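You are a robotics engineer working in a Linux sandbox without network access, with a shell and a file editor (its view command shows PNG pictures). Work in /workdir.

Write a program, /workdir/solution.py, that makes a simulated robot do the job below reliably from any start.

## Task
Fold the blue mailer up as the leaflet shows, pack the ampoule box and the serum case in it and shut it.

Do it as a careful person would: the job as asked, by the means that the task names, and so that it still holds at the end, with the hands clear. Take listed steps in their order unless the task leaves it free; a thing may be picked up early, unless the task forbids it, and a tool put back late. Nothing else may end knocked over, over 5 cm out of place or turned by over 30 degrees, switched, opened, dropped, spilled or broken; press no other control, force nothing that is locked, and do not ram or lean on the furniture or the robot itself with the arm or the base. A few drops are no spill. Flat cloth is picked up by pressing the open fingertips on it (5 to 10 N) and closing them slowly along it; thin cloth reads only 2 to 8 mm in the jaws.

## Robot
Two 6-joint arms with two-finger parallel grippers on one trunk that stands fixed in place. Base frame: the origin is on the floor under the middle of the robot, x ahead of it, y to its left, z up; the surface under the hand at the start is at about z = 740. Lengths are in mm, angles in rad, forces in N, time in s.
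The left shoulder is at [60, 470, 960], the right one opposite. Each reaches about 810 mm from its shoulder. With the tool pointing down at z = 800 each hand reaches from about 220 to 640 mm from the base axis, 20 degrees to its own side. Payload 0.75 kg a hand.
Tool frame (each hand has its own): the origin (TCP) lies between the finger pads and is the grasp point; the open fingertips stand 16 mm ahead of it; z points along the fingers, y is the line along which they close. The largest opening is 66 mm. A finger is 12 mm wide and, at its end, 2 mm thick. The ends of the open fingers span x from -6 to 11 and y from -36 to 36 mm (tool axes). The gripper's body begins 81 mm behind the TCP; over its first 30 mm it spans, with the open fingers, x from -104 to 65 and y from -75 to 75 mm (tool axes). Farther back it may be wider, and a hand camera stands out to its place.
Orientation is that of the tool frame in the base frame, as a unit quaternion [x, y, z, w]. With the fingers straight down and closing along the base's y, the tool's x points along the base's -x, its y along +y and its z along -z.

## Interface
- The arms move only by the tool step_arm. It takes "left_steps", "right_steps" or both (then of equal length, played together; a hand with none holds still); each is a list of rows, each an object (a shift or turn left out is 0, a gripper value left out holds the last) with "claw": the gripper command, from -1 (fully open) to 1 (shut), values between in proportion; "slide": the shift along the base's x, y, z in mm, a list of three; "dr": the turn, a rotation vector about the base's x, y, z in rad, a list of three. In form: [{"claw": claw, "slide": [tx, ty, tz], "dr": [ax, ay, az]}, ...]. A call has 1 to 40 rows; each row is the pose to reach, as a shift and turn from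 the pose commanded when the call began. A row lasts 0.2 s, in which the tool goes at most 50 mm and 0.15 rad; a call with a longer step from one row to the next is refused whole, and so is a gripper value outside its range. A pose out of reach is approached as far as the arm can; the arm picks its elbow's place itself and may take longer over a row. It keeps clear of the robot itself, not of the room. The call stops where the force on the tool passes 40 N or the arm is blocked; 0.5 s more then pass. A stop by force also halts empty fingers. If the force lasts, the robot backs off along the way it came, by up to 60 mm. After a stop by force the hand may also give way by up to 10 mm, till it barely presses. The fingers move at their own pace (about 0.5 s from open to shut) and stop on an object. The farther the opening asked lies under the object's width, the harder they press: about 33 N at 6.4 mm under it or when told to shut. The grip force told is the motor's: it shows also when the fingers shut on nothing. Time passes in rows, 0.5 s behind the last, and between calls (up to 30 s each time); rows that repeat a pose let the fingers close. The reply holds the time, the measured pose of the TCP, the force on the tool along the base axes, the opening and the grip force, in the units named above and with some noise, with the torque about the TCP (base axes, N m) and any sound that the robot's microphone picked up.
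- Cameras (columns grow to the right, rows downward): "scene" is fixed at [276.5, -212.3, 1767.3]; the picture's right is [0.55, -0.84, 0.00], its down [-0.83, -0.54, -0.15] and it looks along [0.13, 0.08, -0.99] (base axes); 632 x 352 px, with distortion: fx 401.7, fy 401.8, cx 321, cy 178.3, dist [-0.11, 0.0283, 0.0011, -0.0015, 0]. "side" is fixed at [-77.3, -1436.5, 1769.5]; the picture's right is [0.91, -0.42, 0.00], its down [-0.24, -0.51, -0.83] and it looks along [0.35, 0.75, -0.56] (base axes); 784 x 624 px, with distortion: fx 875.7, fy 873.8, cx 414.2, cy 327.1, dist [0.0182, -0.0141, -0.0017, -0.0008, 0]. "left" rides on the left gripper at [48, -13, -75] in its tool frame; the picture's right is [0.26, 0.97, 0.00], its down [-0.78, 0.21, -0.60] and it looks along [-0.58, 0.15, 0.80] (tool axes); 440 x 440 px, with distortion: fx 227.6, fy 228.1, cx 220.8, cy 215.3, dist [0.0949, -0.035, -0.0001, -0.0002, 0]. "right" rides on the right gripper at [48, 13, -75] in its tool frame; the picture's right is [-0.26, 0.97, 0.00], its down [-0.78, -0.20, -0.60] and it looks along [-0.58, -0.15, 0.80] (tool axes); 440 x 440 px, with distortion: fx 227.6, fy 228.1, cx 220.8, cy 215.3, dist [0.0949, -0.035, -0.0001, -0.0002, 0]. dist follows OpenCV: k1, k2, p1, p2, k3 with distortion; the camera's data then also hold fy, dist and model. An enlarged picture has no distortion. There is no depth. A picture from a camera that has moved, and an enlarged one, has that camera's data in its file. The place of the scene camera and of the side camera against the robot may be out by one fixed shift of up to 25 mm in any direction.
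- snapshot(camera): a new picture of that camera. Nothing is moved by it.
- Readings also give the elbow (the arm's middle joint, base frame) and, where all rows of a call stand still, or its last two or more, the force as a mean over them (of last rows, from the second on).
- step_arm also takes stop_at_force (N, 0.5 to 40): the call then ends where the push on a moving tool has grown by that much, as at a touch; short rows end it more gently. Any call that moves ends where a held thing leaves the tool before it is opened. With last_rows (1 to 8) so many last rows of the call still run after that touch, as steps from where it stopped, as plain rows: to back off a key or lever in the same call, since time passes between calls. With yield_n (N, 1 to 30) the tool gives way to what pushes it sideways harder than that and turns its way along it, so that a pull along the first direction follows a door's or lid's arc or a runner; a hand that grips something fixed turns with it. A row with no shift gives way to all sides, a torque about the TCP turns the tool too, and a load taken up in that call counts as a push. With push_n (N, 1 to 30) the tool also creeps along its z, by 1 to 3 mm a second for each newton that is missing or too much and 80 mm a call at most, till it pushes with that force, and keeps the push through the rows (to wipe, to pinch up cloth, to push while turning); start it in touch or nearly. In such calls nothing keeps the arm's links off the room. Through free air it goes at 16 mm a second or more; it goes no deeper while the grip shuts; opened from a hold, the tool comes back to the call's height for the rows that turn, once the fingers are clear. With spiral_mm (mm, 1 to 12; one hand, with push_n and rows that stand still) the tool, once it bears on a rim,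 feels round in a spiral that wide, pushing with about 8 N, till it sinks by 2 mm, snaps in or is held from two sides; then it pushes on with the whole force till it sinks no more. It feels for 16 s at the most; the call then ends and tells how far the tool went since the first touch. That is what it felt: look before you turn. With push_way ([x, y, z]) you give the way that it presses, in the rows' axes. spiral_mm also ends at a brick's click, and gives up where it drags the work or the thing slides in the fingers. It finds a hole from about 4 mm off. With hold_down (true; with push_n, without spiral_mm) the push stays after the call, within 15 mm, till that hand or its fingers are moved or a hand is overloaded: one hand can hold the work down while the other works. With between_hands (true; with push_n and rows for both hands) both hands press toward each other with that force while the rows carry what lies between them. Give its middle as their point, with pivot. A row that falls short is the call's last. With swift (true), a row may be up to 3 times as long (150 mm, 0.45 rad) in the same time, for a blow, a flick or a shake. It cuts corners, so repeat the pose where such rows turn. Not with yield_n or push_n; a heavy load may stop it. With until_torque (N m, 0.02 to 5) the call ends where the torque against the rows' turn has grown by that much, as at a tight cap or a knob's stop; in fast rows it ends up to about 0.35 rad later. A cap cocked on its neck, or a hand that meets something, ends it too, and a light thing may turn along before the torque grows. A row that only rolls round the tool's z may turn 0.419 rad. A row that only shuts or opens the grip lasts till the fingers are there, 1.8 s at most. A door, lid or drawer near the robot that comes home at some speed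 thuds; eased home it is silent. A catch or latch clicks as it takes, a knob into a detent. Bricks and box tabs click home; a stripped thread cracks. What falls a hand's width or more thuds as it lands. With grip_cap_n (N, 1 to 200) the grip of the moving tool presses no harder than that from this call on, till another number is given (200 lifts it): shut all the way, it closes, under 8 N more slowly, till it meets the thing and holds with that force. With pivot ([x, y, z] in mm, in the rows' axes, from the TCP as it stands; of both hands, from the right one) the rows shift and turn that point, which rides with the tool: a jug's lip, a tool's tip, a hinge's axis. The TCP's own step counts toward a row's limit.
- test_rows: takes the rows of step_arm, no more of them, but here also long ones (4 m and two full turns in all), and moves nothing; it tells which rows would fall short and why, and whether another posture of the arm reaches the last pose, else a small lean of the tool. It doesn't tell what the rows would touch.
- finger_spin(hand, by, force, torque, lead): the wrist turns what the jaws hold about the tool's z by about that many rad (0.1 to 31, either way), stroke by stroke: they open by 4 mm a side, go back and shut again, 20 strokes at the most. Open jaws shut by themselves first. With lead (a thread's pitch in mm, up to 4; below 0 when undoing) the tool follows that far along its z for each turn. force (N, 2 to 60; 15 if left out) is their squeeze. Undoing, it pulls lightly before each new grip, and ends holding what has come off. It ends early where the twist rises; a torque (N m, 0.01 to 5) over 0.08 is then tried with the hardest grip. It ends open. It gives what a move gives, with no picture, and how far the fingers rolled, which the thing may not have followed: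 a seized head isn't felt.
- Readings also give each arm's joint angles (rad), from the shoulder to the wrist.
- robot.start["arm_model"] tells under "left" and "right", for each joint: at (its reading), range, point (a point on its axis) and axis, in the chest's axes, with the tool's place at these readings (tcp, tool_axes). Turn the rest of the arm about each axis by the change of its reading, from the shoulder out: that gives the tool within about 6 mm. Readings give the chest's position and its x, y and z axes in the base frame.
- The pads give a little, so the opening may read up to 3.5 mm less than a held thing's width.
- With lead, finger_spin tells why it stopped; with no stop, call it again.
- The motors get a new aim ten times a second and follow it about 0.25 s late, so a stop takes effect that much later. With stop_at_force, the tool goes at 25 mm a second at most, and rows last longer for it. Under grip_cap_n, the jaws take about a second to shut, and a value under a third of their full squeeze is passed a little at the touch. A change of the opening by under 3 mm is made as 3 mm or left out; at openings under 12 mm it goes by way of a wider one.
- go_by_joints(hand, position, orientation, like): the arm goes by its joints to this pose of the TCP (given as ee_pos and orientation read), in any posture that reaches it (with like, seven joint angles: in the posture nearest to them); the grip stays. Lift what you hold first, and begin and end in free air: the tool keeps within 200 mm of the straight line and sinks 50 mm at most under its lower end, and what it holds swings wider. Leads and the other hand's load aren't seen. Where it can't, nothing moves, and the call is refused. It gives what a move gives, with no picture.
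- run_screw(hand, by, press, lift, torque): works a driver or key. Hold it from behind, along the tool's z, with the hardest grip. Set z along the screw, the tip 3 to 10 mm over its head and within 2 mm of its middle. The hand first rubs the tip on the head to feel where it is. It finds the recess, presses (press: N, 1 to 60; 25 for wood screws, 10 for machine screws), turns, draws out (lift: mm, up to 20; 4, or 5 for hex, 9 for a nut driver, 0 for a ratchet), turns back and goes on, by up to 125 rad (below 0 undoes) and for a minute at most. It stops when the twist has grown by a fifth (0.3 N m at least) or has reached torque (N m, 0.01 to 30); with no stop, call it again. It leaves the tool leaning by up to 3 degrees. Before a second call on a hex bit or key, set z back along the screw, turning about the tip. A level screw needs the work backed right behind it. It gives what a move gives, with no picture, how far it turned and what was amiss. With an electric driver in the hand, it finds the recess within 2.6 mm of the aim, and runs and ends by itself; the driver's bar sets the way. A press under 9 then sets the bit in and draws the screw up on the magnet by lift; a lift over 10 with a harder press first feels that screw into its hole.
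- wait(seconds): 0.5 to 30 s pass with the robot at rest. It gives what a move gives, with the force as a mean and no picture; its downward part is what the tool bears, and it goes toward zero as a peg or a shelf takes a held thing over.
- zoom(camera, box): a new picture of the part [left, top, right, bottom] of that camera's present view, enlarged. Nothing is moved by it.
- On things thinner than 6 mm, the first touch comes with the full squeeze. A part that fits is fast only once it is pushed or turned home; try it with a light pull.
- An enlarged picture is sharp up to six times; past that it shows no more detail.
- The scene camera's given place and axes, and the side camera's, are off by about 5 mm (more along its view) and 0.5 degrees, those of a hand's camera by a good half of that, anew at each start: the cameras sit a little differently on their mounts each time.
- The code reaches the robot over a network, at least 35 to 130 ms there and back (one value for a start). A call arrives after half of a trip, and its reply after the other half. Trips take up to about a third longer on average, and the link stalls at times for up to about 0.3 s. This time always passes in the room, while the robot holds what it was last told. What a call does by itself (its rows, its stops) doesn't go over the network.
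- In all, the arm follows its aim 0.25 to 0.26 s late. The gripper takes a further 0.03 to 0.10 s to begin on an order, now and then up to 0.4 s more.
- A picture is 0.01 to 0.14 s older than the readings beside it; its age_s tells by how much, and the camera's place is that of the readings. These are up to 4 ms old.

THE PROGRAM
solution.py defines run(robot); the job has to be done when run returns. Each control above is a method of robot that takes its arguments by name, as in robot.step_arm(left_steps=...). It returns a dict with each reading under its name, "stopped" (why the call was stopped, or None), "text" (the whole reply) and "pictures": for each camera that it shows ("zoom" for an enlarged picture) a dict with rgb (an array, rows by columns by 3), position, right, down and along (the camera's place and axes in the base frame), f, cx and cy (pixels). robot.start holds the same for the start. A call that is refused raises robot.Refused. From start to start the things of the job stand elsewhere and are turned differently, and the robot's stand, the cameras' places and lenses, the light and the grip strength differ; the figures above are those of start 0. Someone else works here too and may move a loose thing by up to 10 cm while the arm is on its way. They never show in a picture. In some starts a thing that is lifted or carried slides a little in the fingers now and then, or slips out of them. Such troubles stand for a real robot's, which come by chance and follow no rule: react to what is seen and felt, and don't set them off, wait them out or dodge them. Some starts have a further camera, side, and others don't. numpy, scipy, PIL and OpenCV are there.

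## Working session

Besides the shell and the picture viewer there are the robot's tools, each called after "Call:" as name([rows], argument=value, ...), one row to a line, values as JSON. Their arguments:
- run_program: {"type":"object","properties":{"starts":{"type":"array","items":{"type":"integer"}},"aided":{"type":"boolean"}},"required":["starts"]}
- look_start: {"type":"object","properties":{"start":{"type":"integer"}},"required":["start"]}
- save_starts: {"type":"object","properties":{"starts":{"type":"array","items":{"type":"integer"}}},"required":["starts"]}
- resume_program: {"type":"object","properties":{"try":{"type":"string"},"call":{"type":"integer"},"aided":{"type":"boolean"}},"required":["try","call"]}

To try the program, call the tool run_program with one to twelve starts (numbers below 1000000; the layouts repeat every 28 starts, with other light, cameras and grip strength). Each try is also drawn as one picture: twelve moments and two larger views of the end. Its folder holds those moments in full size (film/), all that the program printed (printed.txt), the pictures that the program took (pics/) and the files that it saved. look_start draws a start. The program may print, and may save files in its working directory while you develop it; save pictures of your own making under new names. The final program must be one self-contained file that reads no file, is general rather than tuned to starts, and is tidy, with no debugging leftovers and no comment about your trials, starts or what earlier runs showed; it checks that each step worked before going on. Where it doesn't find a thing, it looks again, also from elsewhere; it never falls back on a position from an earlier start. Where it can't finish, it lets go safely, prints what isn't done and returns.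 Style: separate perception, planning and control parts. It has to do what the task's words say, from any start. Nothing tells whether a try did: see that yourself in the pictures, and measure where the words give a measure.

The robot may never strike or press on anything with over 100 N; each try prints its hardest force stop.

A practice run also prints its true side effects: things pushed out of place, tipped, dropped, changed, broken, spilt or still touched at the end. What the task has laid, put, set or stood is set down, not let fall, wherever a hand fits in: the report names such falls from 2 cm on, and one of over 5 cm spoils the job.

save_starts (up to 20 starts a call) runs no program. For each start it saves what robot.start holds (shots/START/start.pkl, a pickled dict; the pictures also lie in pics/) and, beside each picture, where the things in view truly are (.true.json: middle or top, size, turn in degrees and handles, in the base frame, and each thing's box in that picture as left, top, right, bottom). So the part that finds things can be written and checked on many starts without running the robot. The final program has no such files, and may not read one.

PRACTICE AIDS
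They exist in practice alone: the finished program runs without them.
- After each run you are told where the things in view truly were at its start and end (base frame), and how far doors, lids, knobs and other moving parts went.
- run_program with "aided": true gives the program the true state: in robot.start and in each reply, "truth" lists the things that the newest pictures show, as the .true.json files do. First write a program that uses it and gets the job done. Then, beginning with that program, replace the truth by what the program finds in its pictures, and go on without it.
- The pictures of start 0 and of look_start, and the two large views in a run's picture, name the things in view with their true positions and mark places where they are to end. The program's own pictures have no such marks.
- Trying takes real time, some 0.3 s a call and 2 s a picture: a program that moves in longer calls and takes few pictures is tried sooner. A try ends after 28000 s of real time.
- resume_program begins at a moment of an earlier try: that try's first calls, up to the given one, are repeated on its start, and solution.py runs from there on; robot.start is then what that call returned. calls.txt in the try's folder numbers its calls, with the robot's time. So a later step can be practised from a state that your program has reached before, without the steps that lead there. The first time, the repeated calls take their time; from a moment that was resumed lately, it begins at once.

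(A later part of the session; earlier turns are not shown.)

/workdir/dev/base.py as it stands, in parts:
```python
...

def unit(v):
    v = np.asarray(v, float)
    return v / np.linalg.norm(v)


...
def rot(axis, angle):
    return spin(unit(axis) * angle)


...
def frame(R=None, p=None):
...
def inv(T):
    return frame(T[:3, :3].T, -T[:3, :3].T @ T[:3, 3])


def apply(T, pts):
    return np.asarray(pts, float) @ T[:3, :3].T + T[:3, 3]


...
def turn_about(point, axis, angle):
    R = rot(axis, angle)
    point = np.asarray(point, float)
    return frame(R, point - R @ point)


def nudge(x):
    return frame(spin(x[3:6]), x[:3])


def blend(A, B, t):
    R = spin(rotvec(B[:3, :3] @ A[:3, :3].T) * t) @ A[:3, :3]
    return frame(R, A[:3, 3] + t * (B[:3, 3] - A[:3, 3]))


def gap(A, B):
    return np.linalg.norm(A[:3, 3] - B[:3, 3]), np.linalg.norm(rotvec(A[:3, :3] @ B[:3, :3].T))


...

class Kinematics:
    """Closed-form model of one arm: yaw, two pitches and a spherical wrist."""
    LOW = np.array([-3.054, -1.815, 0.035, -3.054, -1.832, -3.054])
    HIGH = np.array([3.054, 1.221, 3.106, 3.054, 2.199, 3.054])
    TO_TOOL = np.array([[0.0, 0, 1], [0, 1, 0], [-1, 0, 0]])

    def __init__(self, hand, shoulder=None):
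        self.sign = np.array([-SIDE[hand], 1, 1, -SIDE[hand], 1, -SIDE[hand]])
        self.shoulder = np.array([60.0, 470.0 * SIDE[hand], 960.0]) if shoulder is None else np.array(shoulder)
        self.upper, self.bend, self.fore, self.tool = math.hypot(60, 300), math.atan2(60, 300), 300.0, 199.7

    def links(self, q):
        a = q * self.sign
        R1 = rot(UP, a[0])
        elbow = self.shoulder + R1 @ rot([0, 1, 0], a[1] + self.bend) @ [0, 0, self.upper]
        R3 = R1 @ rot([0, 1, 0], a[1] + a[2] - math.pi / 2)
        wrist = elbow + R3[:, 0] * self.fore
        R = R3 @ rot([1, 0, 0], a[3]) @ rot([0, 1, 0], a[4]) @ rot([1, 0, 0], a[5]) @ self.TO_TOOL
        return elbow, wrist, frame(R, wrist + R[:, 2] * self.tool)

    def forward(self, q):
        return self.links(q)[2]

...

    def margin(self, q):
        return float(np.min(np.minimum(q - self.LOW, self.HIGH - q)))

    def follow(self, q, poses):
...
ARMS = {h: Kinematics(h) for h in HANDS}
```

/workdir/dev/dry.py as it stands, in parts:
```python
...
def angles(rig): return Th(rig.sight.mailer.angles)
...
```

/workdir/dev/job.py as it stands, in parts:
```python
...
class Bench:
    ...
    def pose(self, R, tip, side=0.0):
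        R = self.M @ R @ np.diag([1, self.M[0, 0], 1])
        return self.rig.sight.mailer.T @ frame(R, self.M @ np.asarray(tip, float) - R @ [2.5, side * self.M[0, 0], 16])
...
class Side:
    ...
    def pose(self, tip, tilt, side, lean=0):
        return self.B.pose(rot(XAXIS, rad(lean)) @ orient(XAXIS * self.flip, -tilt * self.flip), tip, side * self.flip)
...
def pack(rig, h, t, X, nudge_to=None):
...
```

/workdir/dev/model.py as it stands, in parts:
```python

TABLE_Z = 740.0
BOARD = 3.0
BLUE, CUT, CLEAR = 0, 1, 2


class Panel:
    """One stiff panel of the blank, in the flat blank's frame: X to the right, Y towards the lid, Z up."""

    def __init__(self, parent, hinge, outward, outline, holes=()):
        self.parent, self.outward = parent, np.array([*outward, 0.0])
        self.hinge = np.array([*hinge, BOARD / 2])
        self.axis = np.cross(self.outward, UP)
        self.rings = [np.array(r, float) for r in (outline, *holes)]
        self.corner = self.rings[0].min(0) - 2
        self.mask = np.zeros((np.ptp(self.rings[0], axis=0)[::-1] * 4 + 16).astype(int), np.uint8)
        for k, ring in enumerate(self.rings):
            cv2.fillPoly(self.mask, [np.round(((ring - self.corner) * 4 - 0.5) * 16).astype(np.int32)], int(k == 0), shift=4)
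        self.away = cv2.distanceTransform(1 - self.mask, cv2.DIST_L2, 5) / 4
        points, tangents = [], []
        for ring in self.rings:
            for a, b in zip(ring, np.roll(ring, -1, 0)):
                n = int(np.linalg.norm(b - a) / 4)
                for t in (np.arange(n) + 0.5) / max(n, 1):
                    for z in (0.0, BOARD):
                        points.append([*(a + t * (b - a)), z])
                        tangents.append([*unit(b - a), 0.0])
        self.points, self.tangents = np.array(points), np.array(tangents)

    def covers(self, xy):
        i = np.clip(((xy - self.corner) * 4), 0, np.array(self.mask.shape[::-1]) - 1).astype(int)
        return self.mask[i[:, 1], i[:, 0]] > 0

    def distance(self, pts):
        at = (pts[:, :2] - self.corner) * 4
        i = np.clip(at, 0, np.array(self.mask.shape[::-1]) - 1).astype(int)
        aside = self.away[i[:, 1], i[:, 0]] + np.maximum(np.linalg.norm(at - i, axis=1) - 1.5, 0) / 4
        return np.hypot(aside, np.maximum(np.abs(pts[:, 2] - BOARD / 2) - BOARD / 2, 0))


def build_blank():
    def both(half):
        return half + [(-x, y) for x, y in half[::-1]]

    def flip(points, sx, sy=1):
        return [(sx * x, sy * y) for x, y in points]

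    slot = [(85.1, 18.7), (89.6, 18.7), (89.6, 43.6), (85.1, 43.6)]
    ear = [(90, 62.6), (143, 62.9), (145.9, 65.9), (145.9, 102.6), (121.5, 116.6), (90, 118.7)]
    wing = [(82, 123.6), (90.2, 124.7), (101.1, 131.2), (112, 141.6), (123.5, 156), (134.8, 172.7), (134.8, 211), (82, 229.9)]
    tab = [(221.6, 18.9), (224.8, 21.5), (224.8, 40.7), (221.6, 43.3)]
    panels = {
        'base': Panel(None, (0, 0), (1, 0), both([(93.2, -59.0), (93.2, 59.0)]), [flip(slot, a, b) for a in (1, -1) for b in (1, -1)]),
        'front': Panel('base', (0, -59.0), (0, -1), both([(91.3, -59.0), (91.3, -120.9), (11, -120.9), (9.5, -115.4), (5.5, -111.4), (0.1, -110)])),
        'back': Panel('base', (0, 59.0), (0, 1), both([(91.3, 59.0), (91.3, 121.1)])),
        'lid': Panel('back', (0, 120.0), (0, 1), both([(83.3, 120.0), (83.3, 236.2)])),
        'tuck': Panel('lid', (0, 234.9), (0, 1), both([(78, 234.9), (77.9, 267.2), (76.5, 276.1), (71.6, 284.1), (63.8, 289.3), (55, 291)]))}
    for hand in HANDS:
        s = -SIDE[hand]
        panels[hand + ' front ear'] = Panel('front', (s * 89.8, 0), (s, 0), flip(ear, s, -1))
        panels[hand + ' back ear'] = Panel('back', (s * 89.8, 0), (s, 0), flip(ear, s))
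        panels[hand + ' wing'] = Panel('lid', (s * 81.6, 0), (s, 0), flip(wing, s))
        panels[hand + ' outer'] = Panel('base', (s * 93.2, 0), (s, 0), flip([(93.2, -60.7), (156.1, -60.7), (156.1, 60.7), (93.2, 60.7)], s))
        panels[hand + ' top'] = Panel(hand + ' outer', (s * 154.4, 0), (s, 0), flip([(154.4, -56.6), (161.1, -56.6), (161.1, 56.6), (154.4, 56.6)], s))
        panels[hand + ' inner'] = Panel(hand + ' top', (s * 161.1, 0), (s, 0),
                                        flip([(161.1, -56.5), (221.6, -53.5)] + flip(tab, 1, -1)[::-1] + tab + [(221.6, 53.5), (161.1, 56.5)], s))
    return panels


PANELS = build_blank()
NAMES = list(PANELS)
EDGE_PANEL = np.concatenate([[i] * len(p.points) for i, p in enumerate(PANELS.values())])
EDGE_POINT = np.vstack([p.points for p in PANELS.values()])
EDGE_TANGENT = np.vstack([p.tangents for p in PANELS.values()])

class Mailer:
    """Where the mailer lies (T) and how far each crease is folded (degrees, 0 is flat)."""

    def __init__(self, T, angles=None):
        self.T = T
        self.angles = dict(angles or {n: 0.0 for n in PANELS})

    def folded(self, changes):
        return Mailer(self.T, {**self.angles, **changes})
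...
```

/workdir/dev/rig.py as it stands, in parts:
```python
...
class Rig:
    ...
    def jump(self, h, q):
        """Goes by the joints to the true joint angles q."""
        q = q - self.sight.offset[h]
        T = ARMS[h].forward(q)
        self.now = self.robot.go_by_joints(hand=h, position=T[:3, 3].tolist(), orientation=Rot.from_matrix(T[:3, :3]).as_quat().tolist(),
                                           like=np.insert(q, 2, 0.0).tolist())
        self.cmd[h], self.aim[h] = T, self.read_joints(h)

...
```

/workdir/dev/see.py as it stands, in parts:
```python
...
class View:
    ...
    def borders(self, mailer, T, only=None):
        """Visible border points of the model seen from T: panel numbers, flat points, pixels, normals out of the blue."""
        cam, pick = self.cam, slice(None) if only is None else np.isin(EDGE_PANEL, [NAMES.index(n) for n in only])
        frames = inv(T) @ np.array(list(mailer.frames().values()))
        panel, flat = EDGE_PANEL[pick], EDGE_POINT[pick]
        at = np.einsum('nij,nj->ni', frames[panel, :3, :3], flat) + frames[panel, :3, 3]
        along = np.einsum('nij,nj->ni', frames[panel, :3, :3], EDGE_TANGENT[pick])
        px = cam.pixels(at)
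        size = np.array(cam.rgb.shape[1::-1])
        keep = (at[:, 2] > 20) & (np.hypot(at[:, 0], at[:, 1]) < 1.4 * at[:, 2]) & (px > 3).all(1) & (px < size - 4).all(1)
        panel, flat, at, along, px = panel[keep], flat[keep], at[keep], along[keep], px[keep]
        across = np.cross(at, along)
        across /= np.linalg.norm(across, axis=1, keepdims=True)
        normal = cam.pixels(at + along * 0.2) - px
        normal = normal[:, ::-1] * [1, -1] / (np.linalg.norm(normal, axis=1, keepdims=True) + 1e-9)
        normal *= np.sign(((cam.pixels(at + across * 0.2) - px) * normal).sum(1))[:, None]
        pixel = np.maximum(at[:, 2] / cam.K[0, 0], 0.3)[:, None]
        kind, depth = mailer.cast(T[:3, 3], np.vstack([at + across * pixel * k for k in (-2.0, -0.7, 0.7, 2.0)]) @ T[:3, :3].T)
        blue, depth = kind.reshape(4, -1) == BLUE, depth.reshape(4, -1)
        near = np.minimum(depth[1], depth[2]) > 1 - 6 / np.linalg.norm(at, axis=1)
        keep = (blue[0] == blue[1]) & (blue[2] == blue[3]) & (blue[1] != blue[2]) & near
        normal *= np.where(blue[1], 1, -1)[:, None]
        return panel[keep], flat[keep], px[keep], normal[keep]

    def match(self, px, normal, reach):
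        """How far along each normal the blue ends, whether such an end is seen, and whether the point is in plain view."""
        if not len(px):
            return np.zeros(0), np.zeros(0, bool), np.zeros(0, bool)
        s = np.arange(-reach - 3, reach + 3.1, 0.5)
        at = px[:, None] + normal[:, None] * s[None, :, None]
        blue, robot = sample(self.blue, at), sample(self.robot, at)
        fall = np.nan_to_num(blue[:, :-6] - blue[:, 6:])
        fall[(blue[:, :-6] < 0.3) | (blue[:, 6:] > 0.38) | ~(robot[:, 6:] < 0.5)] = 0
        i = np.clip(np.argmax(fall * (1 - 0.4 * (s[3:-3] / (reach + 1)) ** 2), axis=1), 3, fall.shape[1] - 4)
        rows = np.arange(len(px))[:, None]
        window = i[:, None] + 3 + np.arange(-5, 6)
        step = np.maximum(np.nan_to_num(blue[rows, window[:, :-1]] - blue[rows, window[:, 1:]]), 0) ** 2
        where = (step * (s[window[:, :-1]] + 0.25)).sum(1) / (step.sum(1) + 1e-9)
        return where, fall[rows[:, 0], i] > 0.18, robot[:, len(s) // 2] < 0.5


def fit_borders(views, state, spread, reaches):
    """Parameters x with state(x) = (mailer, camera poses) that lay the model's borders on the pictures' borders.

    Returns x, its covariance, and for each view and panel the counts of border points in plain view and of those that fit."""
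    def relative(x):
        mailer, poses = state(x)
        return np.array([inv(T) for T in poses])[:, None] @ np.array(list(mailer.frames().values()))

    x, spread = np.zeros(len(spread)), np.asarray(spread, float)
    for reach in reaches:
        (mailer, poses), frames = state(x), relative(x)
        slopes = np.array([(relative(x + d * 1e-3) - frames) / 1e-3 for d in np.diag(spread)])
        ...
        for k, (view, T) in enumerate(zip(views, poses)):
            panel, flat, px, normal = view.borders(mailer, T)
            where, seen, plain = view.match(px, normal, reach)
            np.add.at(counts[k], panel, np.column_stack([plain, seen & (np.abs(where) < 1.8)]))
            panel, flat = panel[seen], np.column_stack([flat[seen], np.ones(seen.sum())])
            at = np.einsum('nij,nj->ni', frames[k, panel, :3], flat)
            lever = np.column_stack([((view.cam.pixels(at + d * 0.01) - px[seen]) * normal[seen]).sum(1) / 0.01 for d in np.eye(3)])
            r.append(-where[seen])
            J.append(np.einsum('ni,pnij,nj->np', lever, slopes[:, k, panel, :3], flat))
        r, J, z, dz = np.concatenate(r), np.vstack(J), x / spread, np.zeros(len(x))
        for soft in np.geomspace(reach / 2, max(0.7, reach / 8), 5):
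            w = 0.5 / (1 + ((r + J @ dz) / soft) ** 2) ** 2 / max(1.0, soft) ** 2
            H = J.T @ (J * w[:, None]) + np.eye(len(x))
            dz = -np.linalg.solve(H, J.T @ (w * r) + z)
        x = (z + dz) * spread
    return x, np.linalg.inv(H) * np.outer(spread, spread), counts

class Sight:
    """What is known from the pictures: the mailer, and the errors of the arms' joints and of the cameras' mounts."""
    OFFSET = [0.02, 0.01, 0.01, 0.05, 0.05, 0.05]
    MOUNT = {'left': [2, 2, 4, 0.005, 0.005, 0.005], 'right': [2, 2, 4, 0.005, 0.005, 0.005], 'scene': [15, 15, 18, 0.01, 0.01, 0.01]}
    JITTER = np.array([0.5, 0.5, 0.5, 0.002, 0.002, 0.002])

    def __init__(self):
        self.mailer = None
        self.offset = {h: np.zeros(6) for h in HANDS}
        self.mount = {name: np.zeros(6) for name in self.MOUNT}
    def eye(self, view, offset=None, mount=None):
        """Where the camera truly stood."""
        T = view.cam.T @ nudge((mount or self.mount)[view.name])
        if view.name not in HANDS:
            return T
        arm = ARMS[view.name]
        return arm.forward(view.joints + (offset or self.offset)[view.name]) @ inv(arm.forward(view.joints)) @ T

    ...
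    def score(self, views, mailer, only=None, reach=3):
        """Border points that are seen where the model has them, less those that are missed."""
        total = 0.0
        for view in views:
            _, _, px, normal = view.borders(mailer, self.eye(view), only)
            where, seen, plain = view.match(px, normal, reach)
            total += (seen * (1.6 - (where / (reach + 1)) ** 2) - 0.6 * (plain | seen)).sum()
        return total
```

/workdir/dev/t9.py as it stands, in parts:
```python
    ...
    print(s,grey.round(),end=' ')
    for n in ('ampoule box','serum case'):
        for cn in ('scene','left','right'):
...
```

View /workdir/tmp/a.png

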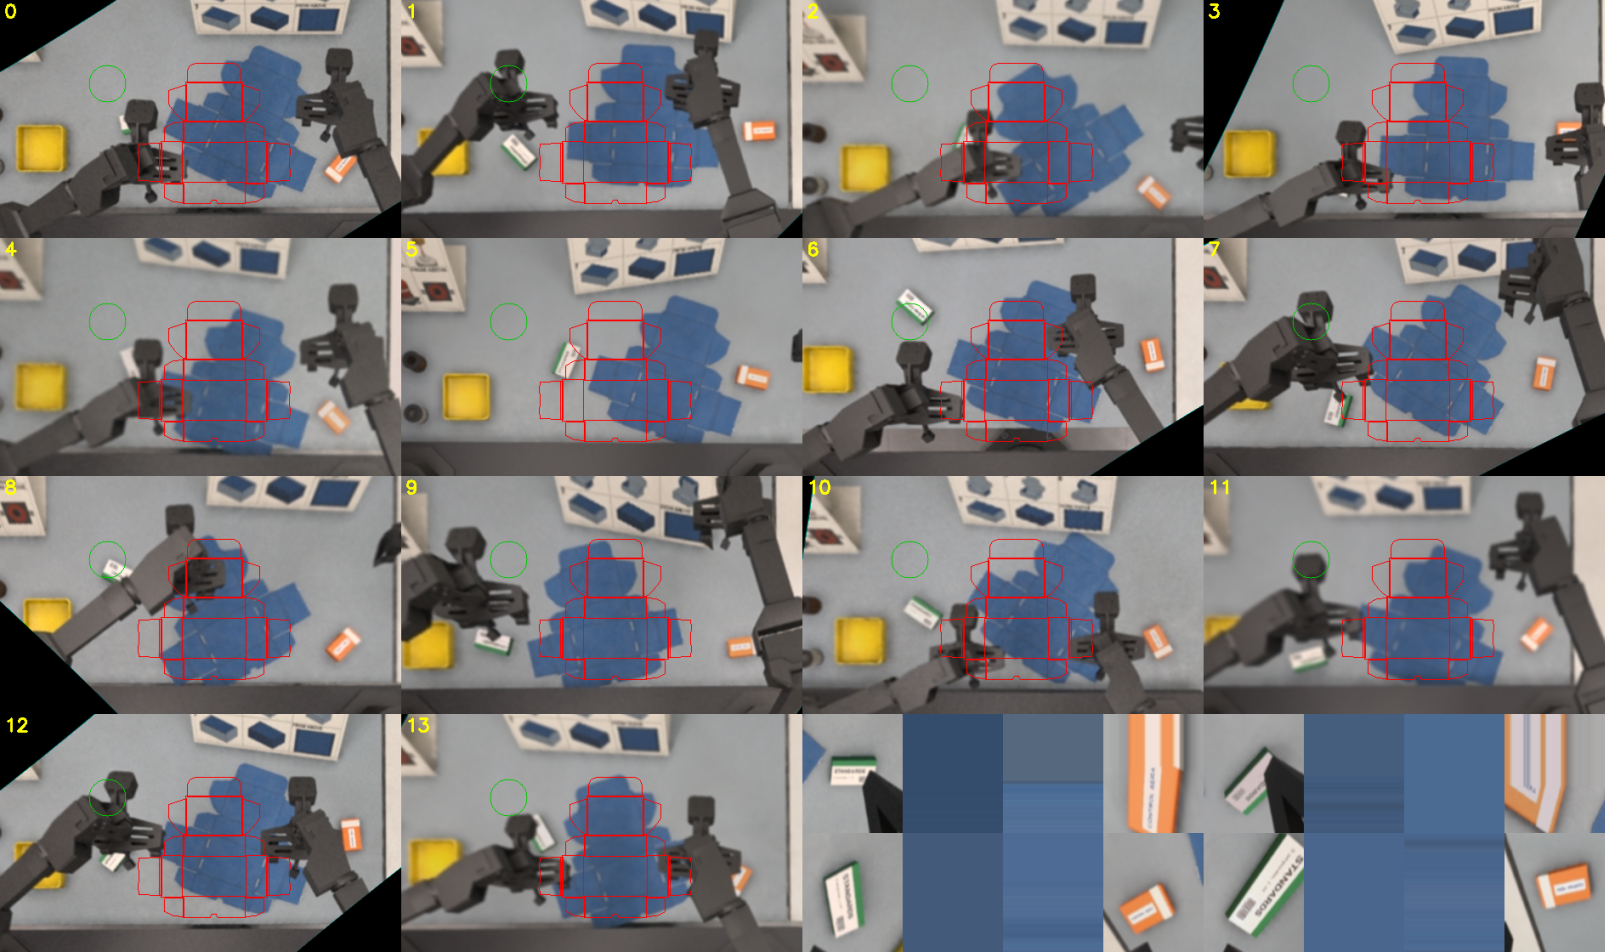

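```bash
cd /workdir; grep -h STOPPED runs/*/log.txt | cut -c1-170 | sed -E 's/call [0-9]+//; s/[0-9.]+/N/g' | sort | uniq -c | sort -rn | head; rm -rf runs/0[0-4]*/pics runs/0[0-4]*/film; mkdir -p dev/v2; cd dev/v2
python3 - <<'E'
s=open('../base.py').read()
head='''"""Folds the blue mailer, packs the ampoule box and the serum case in it and shuts it.

Parts: geometry, models of the arms and things, perception, planning, control, and the job itself.
Lengths are in mm and forces in N; crease angles, tilts and headings are in degrees, joint angles in rad.
"""
import itertools
import math

import cv2
import numpy as np
from scipy.spatial import cKDTree
from scipy.spatial.transform import Rotation as Rot

# ====================================================================== geometry

HANDS = ('left', 'right')
SIDE = {'left': 1.0, 'right': -1.0}
OTHER = {'left': 'right', 'right': 'left'}
EX, EY, UP = np.eye(3)
rad, deg = math.radians, math.degrees


'''
body=s[s.index('def unit'):]
body=body.replace('''class Kinematics:''','''def heading(T):
    return deg(math.atan2(T[1, 0], T[0, 0]))


def lying(x, y, z, yaw):
    return frame(rot(UP, rad(yaw)), [x, y, z])


def line(A, B, step=30.0, turn=0.12):
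    distance, angle = gap(A, B)
    n = max(1, math.ceil(distance / step), math.ceil(angle / turn))
    return [blend(A, B, (i + 1) / n) for i in range(n)]


def polyline(A, poses, step=30.0):
    return [T for start, end in zip([A] + poses, poses) for T in line(start, end, step)]


def dense(keys, n):
    """Rows of numbers with n steps from each given row to the next."""
    keys = np.array(keys, float)
    t = np.arange((len(keys) - 1) * n + 1) / n
    return np.column_stack([np.interp(t, np.arange(len(keys)), column) for column in keys.T])


# ====================================================================== models

class Kinematics:''')
body=body.replace("def __init__(self, hand, shoulder=None):","def __init__(self, hand):").replace(" if shoulder is None else np.array(shoulder)","")
body=body.replace("rot([0, 1, 0],","rot(EY,").replace("rot([1, 0, 0],","rot(EX,")
body=body.replace('''    def links(self, q):
''','''    def links(self, q):
        """The elbow's place, the wrist's place and the tool's pose."""
''').replace('''    def margin(self, q):
''','''    def margin(self, q):
        """How far the nearest joint limit is."""
''')
open('a_math.py','w').write(head+body.rstrip()+'\n')
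s=open('../model.py').read()
blank=s[s.index('def build_blank'):s.index('class Mailer')]
blank=blank.replace('''    return panels
''','''    for panel in panels.values():
        if panel.parent:
            panel.join(panel)
            panels[panel.parent].join(panel)
    return panels
''')
open('b_model.py','w').write('''
TABLE_Z = 740.0
BOARD = 3.0
BLUE, CUT, CLEAR = 0, 1, 2


def cross2(a, b):
    return a[..., 0] * b[..., 1] - a[..., 1] * b[..., 0]


class Panel:
    """One stiff panel of the blank, in the flat blank's frame: X to the right, Y towards the lid, Z up."""

    def __init__(self, parent, hinge, outward, outline, holes=()):
        self.parent, self.outward = parent, np.array([*outward, 0.0])
        self.hinge = np.array([*hinge, BOARD / 2])
        self.axis = np.cross(self.outward, UP)
        rings = [np.array(ring, float) for ring in (outline, *holes)]
        self.outline = np.column_stack([rings[0], np.full(len(outline), BOARD / 2)])
        self.low, self.high = np.append(rings[0].min(0), 0), np.append(rings[0].max(0), BOARD)
        self.starts = np.vstack(rings)
        self.spans = np.vstack([np.roll(ring, -1, 0) - ring for ring in rings])
        self.sides = np.full(len(self.starts), CUT)
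        self.corner = self.low[:2] - 2
        self.mask = np.zeros((np.ptp(rings[0], axis=0)[::-1] * 4 + 16).astype(int), np.uint8)
        for k, ring in enumerate(rings):
            cv2.fillPoly(self.mask, [np.round(((ring - self.corner) * 4 - 0.5) * 16).astype(np.int32)], int(k == 0), shift=4)
        self.away = cv2.distanceTransform(1 - self.mask, cv2.DIST_L2, 5) / 4
        points, tangents = [], []
        for start, span in zip(self.starts, self.spans):
            n = int(np.linalg.norm(span) / 4)
            for t, z in itertools.product((np.arange(n) + 0.5) / max(n, 1), (0.0, BOARD)):
                points.append([*(start + t * span), z])
                tangents.append([*unit(span), 0.0])
        self.points, self.tangents = np.array(points), np.array(tangents)

    def join(self, child):
        """Marks the sides along the child's crease: they show blue, not cut board."""
        off = [np.abs((ends - child.hinge[:2]) @ child.outward[:2]) for ends in (self.starts, self.starts + self.spans)]
        self.sides[np.maximum(*off) < 2.2] = BLUE

    def cell(self, pts):
        at = (pts[:, :2] - self.corner) * 4
        return at, np.clip(at, 0, np.array(self.mask.shape[::-1]) - 1).astype(int)

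    def distance(self, pts):
        at, i = self.cell(pts)
        aside = self.away[i[:, 1], i[:, 0]] + np.maximum(np.linalg.norm(at - i, axis=1) - 1.5, 0) / 4
        return np.hypot(aside, np.maximum(np.abs(pts[:, 2] - BOARD / 2) - BOARD / 2, 0))

    def meet(self, eye, rays):
        """The rays that may meet the panel: their numbers, the multiple of their length at which they do, and what they meet."""
        rays = np.where(np.abs(rays) < 1e-9, 1e-9, rays)
        a, b = (self.low - eye) / rays, (self.high - eye) / rays
        enter, leave = np.minimum(a, b), np.maximum(a, b)
        which = np.flatnonzero(np.maximum(enter.max(1), 0) < leave.min(1))
        rays, enter, leave = rays[which], enter[which, 2], leave[which, 2]
        _, i = self.cell(eye + rays * enter[:, None])
        on_face = (self.mask[i[:, 1], i[:, 0]] > 0) & (enter > 0)
        offset, turn = self.starts - eye[:2], cross2(rays[:, None], self.spans) + 1e-12
        t, s = cross2(offset, self.spans) / turn, cross2(offset, rays[:, None]) / turn
        t = np.where((s >= 0) & (s <= 1) & (t > np.maximum(enter, 0)[:, None]) & (t < leave[:, None]), t, np.inf)
        return which, np.where(on_face, enter, t.min(1)), np.where(on_face, BLUE, self.sides[t.argmin(1)])


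'''+blank+'''def carried_by(creases):
    """The panels that move when the given creases bend."""
    moving = set(creases)
    for name, panel in PANELS.items():
        if panel.parent in moving:
            moving.add(name)
    return [name for name in NAMES if name in moving]


class Mailer:
    """Where the mailer lies (T) and how far each panel's crease is folded (0 is flat)."""

    def __init__(self, T, angles=None):
        self.T = T
        self.angles = dict(angles or {name: 0.0 for name in PANELS})

    def folded(self, changes):
        return Mailer(self.T, {**self.angles, **changes})

    def placed(self, T):
        return Mailer(T, self.angles)

    def moved(self, x):
        return self.placed(self.T @ nudge([x[0], x[1], 0, 0, 0, x[2]]))

    def frames(self):
        out = {}
        for name, p in PANELS.items():
            out[name] = self.T if p.parent is None else out[p.parent] @ turn_about(p.hinge, p.axis, rad(self.angles[name]))
        return out

    def outlines(self):
        return [apply(T, PANELS[name].outline) for name, T in self.frames().items()]

    def distance(self, pts):
        return np.min([PANELS[name].distance(apply(inv(T), pts)) for name, T in self.frames().items()], axis=0)

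    def cast(self, eye, rays):
        """What each ray from the eye meets first (BLUE, CUT or CLEAR), and at what multiple of its length."""
        kind, depth = np.full(len(rays), CLEAR), np.full(len(rays), np.inf)
        for name, T in self.frames().items():
            which, t, met = PANELS[name].meet(apply(inv(T), eye), rays @ T[:3, :3])
            nearer = t < depth[which]
            kind[which[nearer]], depth[which[nearer]] = met[nearer], t[nearer]
        return kind, depth


GOODS = {'ampoule box': (95.0, 52.0, 18.0), 'serum case': (91.0, 51.0, 18.0)}


class Block:
    """A thing to pack: the pose of its middle, and its length, width and height as it lies."""
    CORNERS = np.array(list(itertools.product((-0.5, 0.5), repeat=3)))

    def __init__(self, T, size):
        self.T, self.size = T, np.array(size, float)

    def corners(self):
        return apply(self.T, self.CORNERS * self.size)
''')
E
cat > c_see.py <<'E'


# ====================================================================== perception

TABLE_SPAN = ((110.0, 740.0), (-620.0, 420.0))


class Camera:
    """One picture with its lens and the place that the robot tells for it."""

    def __init__(self, pic):
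        self.rgb = pic['rgb']
        self.T = frame(Rot.from_matrix(np.column_stack([pic['right'], pic['down'], pic['along']])).as_matrix(), pic['position'])
        self.K = np.array([[pic['f'], 0, pic['cx']], [0, pic.get('fy', pic['f']), pic['cy']], [0, 0, 1.0]])
        self.dist = np.array(pic.get('dist', np.zeros(5)), float)
        self.size = np.array(self.rgb.shape[1::-1])

    def pixels(self, seen):
        """Where points, given in the camera's frame, lie in the picture."""
        z = np.maximum(seen[:, 2], 1e-3)
        x, y = np.clip(seen[:, 0] / z, -4, 4), np.clip(seen[:, 1] / z, -4, 4)
        k1, k2, p1, p2, k3 = self.dist
        r2 = np.minimum(x * x + y * y, 2.2)
        g = 1 + r2 * (k1 + r2 * (k2 + r2 * k3))
        u = x * g + 2 * p1 * x * y + p2 * (r2 + 2 * x * x)
        v = y * g + p1 * (r2 + 2 * y * y) + 2 * p2 * x * y
        return np.column_stack([self.K[0, 0] * u + self.K[0, 2], self.K[1, 1] * v + self.K[1, 2]])

    def project(self, pts, eye):
        return self.pixels(apply(inv(eye), pts))

    def rays(self, px, eye):
        flat = cv2.undistortPoints(np.asarray(px, float).reshape(-1, 1, 2), self.K, self.dist).reshape(-1, 2)
        return np.column_stack([flat, np.ones(len(flat))]) @ eye[:3, :3].T

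    def box_round(self, pts, eye):
        """The part of the picture (left, top, right, bottom) that holds the points."""
        px = self.project(pts, eye)
        low = np.clip(np.floor(px.min(0)), 0, self.size - 24)
        return [int(k) for k in (*low, *np.clip(np.ceil(px.max(0)), low + 24, self.size))]


def on_plane(origin, rays, z):
    return origin + rays * ((z - origin[2]) / np.minimum(rays[:, 2], -1e-3))[:, None]


def sample(image, px):
    px = np.asarray(px, np.float32)
    return cv2.remap(image, px[..., 0], px[..., 1], cv2.INTER_LINEAR, borderMode=cv2.BORDER_CONSTANT, borderValue=np.nan)


def blueness(rgb):
    return np.log((rgb[..., 2] + 8) / (rgb[..., 0] + 8))


def table_colour(cams):
    """The bare table's colour in one camera's pictures of the flat blank."""
    found = []
    for cam in cams:
        px = np.mgrid[2:cam.size[0]:3, 2:cam.size[1]:3].reshape(2, -1).T
        at = on_plane(cam.T[:3, 3], cam.rays(px, cam.T), TABLE_Z)
        px = px[(np.abs(at[:, 0] - 420) < 200) & (np.abs(at[:, 1] + 100) < 420)]
        found.append(cam.rgb[px[:, 1], px[:, 0]].astype(float))
    rgb = np.vstack(found)
    rgb = rgb[rgb.max(1) > 0.5 * np.percentile(rgb.max(1), 90)]
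    bare = blueness(rgb) < np.percentile(blueness(rgb), 97) - 0.3
    return np.median(rgb[bare] if bare.sum() > 50 else rgb, axis=0)


class View:
    """A picture, balanced so that the table is grey, and prepared for finding blue borders and the things to pack."""

    def __init__(self, name, cam, grey, joints=None):
        self.name, self.cam, self.joints = name, cam, joints
        self.rgb = cv2.GaussianBlur(cam.rgb.astype(np.float32), (0, 0), 0.7) * (160 / grey).astype(np.float32)
        self.blue = blueness(self.rgb)
        dark = ((self.rgb.max(2) < 85) & (self.blue < 0.27)).astype(np.uint8)
        self.robot = cv2.dilate(cv2.morphologyEx(dark, cv2.MORPH_OPEN, np.ones((7, 7))), np.ones((5, 5))).astype(np.float32)

    def borders(self, mailer, eye, only=None):
        """The model's visible borders of blue: panel numbers, points on the flat blank, pixels, and normals out of the blue."""
        cam, pick = self.cam, np.isin(EDGE_PANEL, [NAMES.index(name) for name in only or NAMES])
        frames = inv(eye) @ np.array(list(mailer.frames().values()))
        panel, flat = EDGE_PANEL[pick], EDGE_POINT[pick]
        at = np.einsum('nij,nj->ni', frames[panel, :3, :3], flat) + frames[panel, :3, 3]
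        along = np.einsum('nij,nj->ni', frames[panel, :3, :3], EDGE_TANGENT[pick])
        px = cam.pixels(at)
        keep = (at[:, 2] > 20) & (np.hypot(at[:, 0], at[:, 1]) < 1.4 * at[:, 2]) & (px > 3).all(1) & (px < cam.size - 4).all(1)
        panel, flat, at, along, px = panel[keep], flat[keep], at[keep], along[keep], px[keep]
        across = np.cross(at, along)
        across /= np.linalg.norm(across, axis=1, keepdims=True)
        normal = cam.pixels(at + along * 0.2) - px
        normal = normal[:, ::-1] * [1, -1] / (np.linalg.norm(normal, axis=1, keepdims=True) + 1e-9)
        normal *= np.sign(((cam.pixels(at + across * 0.2) - px) * normal).sum(1))[:, None]
        pixel = np.maximum(at[:, 2] / cam.K[0, 0], 0.3)[:, None]
        kind, depth = mailer.cast(eye[:3, 3], np.vstack([at + across * pixel * k for k in (-2.0, -0.4, 0.4, 2.0)]) @ eye[:3, :3].T)
        blue, depth = kind.reshape(4, -1) == BLUE, depth.reshape(4, -1)
        unhidden = np.minimum(depth[1], depth[2]) > 1 - 6 / np.linalg.norm(at, axis=1)
        keep = (blue[0] == blue[1]) & (blue[2] == blue[3]) & (blue[1] != blue[2]) & unhidden
        normal *= np.where(blue[1], 1, -1)[:, None]
        return panel[keep], flat[keep], px[keep], normal[keep]

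    def match(self, px, normal, reach):
        """How far along each normal the blue ends, whether such an end is seen, and whether the point is in plain view."""
        if not len(px):
            return np.zeros(0), np.zeros(0, bool), np.zeros(0, bool)
        s = np.arange(-reach - 3, reach + 3.1, 0.5)
        at = px[:, None] + normal[:, None] * s[None, :, None]
        blue, robot = sample(self.blue, at), sample(self.robot, at)
        fall = np.nan_to_num(blue[:, :-6] - blue[:, 6:])
        fall[(blue[:, :-6] < 0.3) | (blue[:, 6:] > 0.38) | ~(robot[:, 6:] < 0.5)] = 0
        i = np.clip(np.argmax(fall * (1 - 0.4 * (s[3:-3] / (reach + 1)) ** 2), axis=1), 3, fall.shape[1] - 4)
        rows = np.arange(len(px))[:, None]
        window = i[:, None] + 3 + np.arange(-5, 6)
        step = np.maximum(np.nan_to_num(blue[rows, window[:, :-1]] - blue[rows, window[:, 1:]]), 0) ** 2
        where = (step * (s[window[:, :-1]] + 0.25)).sum(1) / (step.sum(1) + 1e-9)
        return where, fall[rows[:, 0], i] > 0.18, robot[:, len(s) // 2] < 0.5

    def paints(self):
        """For each thing to pack, the pixels that have its own colour: green or orange."""
        r, g, b = np.moveaxis(np.log(self.rgb + 8), 2, 0)
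        return {'ampoule box': (g - r > 0.12) & (g - b > 0.1),
                'serum case': (r - g > 0.22) & (r - b > 0.42) & (g - b < 2.2 * (r - g)) & (self.rgb[..., 0] > 110)}

    def evidence(self, name):
        """For each pixel: 1 if it looks like the thing, -1 if it looks like something else, 0 if the robot hides it."""
        bright = self.rgb.mean(2)
        out = np.clip((-self.blue - 0.05) / 0.04 + np.maximum(bright - 170, 0) / 20, -1, 1)
        out[(bright < 105) & (self.blue < 0.27)] = 0
        for thing, paint in self.paints().items():
            out[paint] = 1 if thing == name else -1
        return out


class TableMap:
    """A picture as seen from straight above, on a level plane."""
    PITCH = 3.0

    def __init__(self, view, eye, z):
        (x0, x1), (y0, y1) = TABLE_SPAN
        self.origin, self.view, self.eye, self.z = np.array([x0, y0]), view, eye, z
        self.x, self.y = np.meshgrid(np.arange(x0, x1, self.PITCH), np.arange(y0, y1, self.PITCH))
        pts = np.column_stack([self.x.ravel(), self.y.ravel(), np.full(self.x.size, z)])
        self.px = view.cam.project(pts, eye).reshape(*self.x.shape, 2)

    def of(self, image):
        return np.nan_to_num(sample(image.astype(np.float32), self.px))

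    def cells(self, pts):
        """The cells that the points hide from the eye."""
        return (on_plane(self.eye[:3, 3], pts - self.eye[:3, 3], self.z)[:, :2] - self.origin) / self.PITCH

    def best(self, values):
        i = np.unravel_index(np.argmax(values), values.shape)
        return float(values[i]), self.x[i], self.y[i]


def fit_borders(views, state, spread, reaches, only=None):
    """Parameters x with state(x) = (mailer, camera poses) that lay the model's borders on the pictures' borders.

    Returns x, its standard errors, and for each view and panel the counts of border points in plain view and of those that fit."""
    def relative(x):
        mailer, eyes = state(x)
        return np.array([inv(eye) for eye in eyes])[:, None] @ np.array(list(mailer.frames().values()))

    x, spread = np.zeros(len(spread)), np.asarray(spread, float)
    for reach in reaches:
        (mailer, eyes), frames = state(x), relative(x)
        slopes = np.array([(relative(x + d * 1e-3) - frames) / 1e-3 for d in np.diag(spread)])
        counts, r, J = np.zeros((len(views), len(NAMES), 2)), [], []
        for k, (view, eye) in enumerate(zip(views, eyes)):
            panel, flat, px, normal = view.borders(mailer, eye, only)
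            where, seen, plain = view.match(px, normal, reach)
            np.add.at(counts[k], panel, np.column_stack([plain | seen, seen & (np.abs(where) < 1.8)]))
            panel, flat = panel[seen], np.column_stack([flat[seen], np.ones(seen.sum())])
            at = np.einsum('nij,nj->ni', frames[k, panel, :3], flat)
            lever = np.column_stack([((view.cam.pixels(at + d * 0.01) - px[seen]) * normal[seen]).sum(1) / 0.01 for d in np.eye(3)])
            r.append(-where[seen])
            J.append(np.einsum('ni,pnij,nj->np', lever, slopes[:, k, panel, :3], flat))
        r, J, z, dz = np.concatenate(r), np.vstack(J), x / spread, np.zeros(len(x))
        for soft in np.geomspace(reach / 2, max(0.7, reach / 8), 5):
            w = 0.5 / (1 + ((r + J @ dz) / soft) ** 2) ** 2 / max(1.0, soft) ** 2
            H = J.T @ (J * w[:, None]) + np.eye(len(x))
            dz = -np.linalg.solve(H, J.T @ (w * r) + z)
        x = (z + dz) * spread
    return x, np.sqrt(np.diag(np.linalg.inv(H))) * spread, counts


def climb(value, x, steps, rounds=4):
    """A local maximum of value(x), found by ever smaller steps along each axis."""
    best = value(x)
    for scale in 0.5 ** np.arange(rounds):
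        moves = np.vstack([np.diag(steps), -np.diag(steps)]) * scale
        for _ in range(12):
            values = [value(x + move) for move in moves]
            if max(values) <= best:
                break
            best, x = max(values), x + moves[np.argmax(values)]
    return x, best


class Silhouettes:
    """Judges where a block lies by how well its outline covers what looks like the thing in each picture."""

    def __init__(self, views, eyes, name, mailer, middle, radius=110):
        self.parts = []
        for view, eye in zip(views, eyes):
            left, top, right, bottom = view.cam.box_round(middle + Block.CORNERS * [2 * radius, 2 * radius, 60], eye)
            evidence = view.evidence(name)[top:bottom, left:right]
            px = np.mgrid[top:bottom, left:right][::-1].reshape(2, -1).T
            rays = view.cam.rays(px, eye)
            _, depth = mailer.cast(eye[:3, 3], rays)
            hidden = np.isfinite(depth) & (eye[2, 3] + np.minimum(depth, 1e4) * rays[:, 2] > middle[2] + 4)
            evidence[hidden.reshape(evidence.shape)] = 0
            area = (np.linalg.norm(eye[:3, 3] - middle) / view.cam.K[0, 0]) ** 2
            self.parts.append((view.cam, eye, np.array([left, top]), evidence * area * (1.0 if view.name in HANDS else 0.4)))

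    def cover(self, block):
        """The areas inside the outline that speak for and against the block."""
        total = np.zeros(2)
        for cam, eye, corner, evidence in self.parts:
            outline = cv2.convexHull(((cam.project(block.corners(), eye) - corner) * 8).astype(np.int32))
            inside = evidence[cv2.fillConvexPoly(np.zeros(evidence.shape, np.uint8), outline, 1, shift=3) > 0]
            total += inside[inside > 0].sum(), -inside[inside < 0].sum()
        return total

    def value(self, block):
        return self.cover(block) @ [1, -1]


class Sight:
    """What is known from the pictures: the mailer, and the errors of the arms' joints and of the cameras' mounts."""
    OFFSET = [0.02, 0.01, 0.01, 0.05, 0.05, 0.05]
    MOUNT = {'left': [2, 2, 4, 0.005, 0.005, 0.005], 'right': [2, 2, 4, 0.005, 0.005, 0.005], 'scene': [15, 15, 18, 0.01, 0.01, 0.01]}
    JITTER = np.array([0.5, 0.5, 0.5, 0.002, 0.002, 0.002])
    CREASES = [name for name in NAMES[1:] if not name.endswith('top')]

    def __init__(self):
        self.mailer = None
        self.grey = {}
        self.offset = {h: np.zeros(6) for h in HANDS}
        self.mount = {name: np.zeros(6) for name in self.MOUNT}

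    def eye(self, view, offset=None, mount=None):
        """Where the camera truly stood."""
        T = view.cam.T @ nudge((mount or self.mount)[view.name])
        if view.name not in HANDS:
            return T
        arm = ARMS[view.name]
        return arm.forward(view.joints + (offset or self.offset)[view.name]) @ inv(arm.forward(view.joints)) @ T

    def search(self, view, mailer):
        """The mailer, folded as given, wherever on the table its outline best covers blue, and the share that it covers."""
        table = TableMap(view, self.eye(view), TABLE_Z + BOARD)
        blue = table.of(np.where(view.robot > 0, 0, np.clip((view.blue - 0.3) / 0.1, -1, 1)))
        found, half = [], 110
        for yaw in range(-180, 180, 3):
            turned = mailer.placed(lying(*mailer.T[:3, 3], yaw))
            shape = np.zeros((2 * half + 1,) * 2, np.float32)
            for outline in turned.outlines():
                cells = table.cells(outline) - (turned.T[:2, 3] - table.origin) / table.PITCH + half
                cv2.fillPoly(shape, [np.round(cells * 8).astype(np.int32)], 1, shift=3)
            value, x, y = table.best(cv2.filter2D(blue, -1, shape, borderType=cv2.BORDER_CONSTANT))
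            found.append((value, value / shape.sum(), x, y, yaw))
        _, share, x, y, yaw = max(found)
        return mailer.placed(lying(x, y, TABLE_Z, yaw)), share

    def calibrate(self, views):
        """Fits the flat blank's place and the errors of joints and mounts; gives the share of borders that fit in each view."""
        def split(x):
            offset = {h: self.offset[h] + x[3 + 6 * i:9 + 6 * i] for i, h in enumerate(HANDS)}
            mount = {name: self.mount[name] + x[15 + 6 * i:21 + 6 * i] for i, name in enumerate(self.MOUNT)}
            return self.mailer.moved(x), offset, mount

        def state(x):
            mailer, offset, mount = split(x)
            return mailer, [self.eye(view, offset, mount) for view in views]

        spread = np.concatenate([[15, 15, 0.03], self.OFFSET, self.OFFSET, *self.MOUNT.values()])
        x, _, counts = fit_borders(views, state, spread, [36, 28, 20, 14, 10, 6, 4, 3, 3])
        self.mailer, self.offset, self.mount = split(x)
        return counts[..., 1].sum(1) / (counts[..., 0].sum(1) + 1)

    def refine(self, views, mailer, slack, give, reaches, only=None):
        """Fits the mailer's place (within slack) and its creases (give: how far each may be off)."""
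        eyes, n = [self.eye(view) for view in views], 3 + len(give)

        def state(x):
            folded = mailer.moved(x).folded({name: mailer.angles[name] + d for name, d in zip(give, x[3:])})
            return folded, [eye @ nudge(x[n + 6 * k:]) for k, eye in enumerate(eyes)]

        spread = np.concatenate([[slack, slack, slack / 120], list(give.values()), np.tile(self.JITTER, len(views))])
        x, error, counts = fit_borders(views, state, spread, reaches, only)
        return Fit(state(x)[0], dict(zip(['x', 'y', 'yaw', *give], error)), counts.sum(0))

    def score(self, views, mailer, only, reach=4):
        """Border points that are seen where the model has them, less those that are missed."""
        total = 0.0
        for view in views:
            _, _, px, normal = view.borders(mailer, self.eye(view), only)
            where, seen, plain = view.match(px, normal, reach)
            total += (seen * (1.6 - (where / (reach + 1)) ** 2) - 0.6 * (plain | seen)).sum()
        return total

    def settle(self, views, mailer, doubts):
        """Fits the mailer from a guess; each doubt lists the ways in which some creases may stand, and the best is taken."""
        doubted = carried_by(name for ways in doubts for name in ways[0])
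        sure = [name for name in NAMES if name not in doubted]
        give = {name: 3.0 if abs(mailer.angles[name]) > 3 or name in doubted else 0.7 for name in self.CREASES}
        mailer = self.refine(views, mailer, 8, give, [18, 10, 5], sure).mailer
        for ways in doubts:
            moving = carried_by(ways[0])
            mailer = max((mailer.folded(way) for way in ways), key=lambda m: self.score(views, m, moving))
        return self.refine(views, mailer, 3, give, [8, 5, 3, 3])

    def follow(self, views, guess, doubts):
        """As settle; where the mailer isn't near the guess, it is sought on the whole table."""
        fit = self.settle(views, guess, doubts)
        if fit.share() < 0.7:
            elsewhere = self.settle(views, self.search(views[0], guess)[0], doubts)
            fit = max(fit, elsewhere, key=Fit.merit)
        return fit

    def spot(self, views, name):
        """The place on the table with most of the thing's colour, or None."""
        found = []
        for view in views:
            table = TableMap(view, self.eye(view), TABLE_Z + 15)
            paint = cv2.morphologyEx(table.of(view.paints()[name]), cv2.MORPH_OPEN, np.ones((2, 2)))
            found.append(table.best(cv2.GaussianBlur(paint * (table.x < 680), (0, 0), 7)))
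        amount, x, y = max(found)
        return np.array([x, y, TABLE_Z + 10]) if amount > 0.04 else None

    def block(self, views, name, near):
        """The thing as it lies near a place, flat or on its long side, or None."""
        length, width, height = GOODS[name]
        floor = TABLE_Z + BOARD * (self.mailer.distance(near[None] * [1, 1, 0] + UP * TABLE_Z)[0] < 1)
        judge, found = Silhouettes(views, [self.eye(view) for view in views], name, self.mailer, near), []
        for size, favour in (((length, width, height), 1.0), ((length, height, width), 0.93)):
            def block(x):
                return Block(lying(near[0] + x[0], near[1] + x[1], floor + size[2] / 2, x[2]), size)

            starts = sorted(itertools.product(*[range(-36, 37, 18)] * 2, range(0, 180, 20)), key=lambda x: -judge.value(block(x)))
            for start in starts[:3]:
                x, value = climb(lambda x: judge.value(block(x)), np.array(start, float), [8, 8, 8], 5)
                found.append((value * favour, block(x)))
        best = max(found, key=lambda pair: pair[0])[1]
        pro, contra = judge.cover(best)
        return best if pro > 0.2 * length * width and contra < 0.3 * pro else None

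    def bareness(self, view, place, radius):
        """The share of the table round a place that shows nothing on it."""
        table = TableMap(view, self.eye(view), TABLE_Z)
        bare = (np.abs(view.blue) < 0.12) & (np.abs(view.rgb.mean(2) - 150) < 40)
        return table.of(bare)[np.hypot(table.x - place[0], table.y - place[1]) < radius].mean()


class Fit:
    """A fitted mailer, with the standard errors and, for each panel, the counts of borders in view and of those that fit."""

    def __init__(self, mailer, error, counts):
        self.mailer, self.error, self.counts = mailer, error, counts

    def share(self, names=NAMES):
        shown, fitting = self.counts[[NAMES.index(name) for name in names]].sum(0)
        return fitting / (shown + 3)

    def merit(self):
        return self.counts.sum(0) @ [-0.4, 1]
E
```

```text
      1    STOPPED  stopped in row N (right hand): the held thing left the tool; the commanded pose is now the measured one [N, -N, N] [-N, -N, N]
      1    STOPPED  stopped in row N (right hand): the force on the tool passed its limit at N N (the readings are from after the stop); the commanded pose is now the me
```

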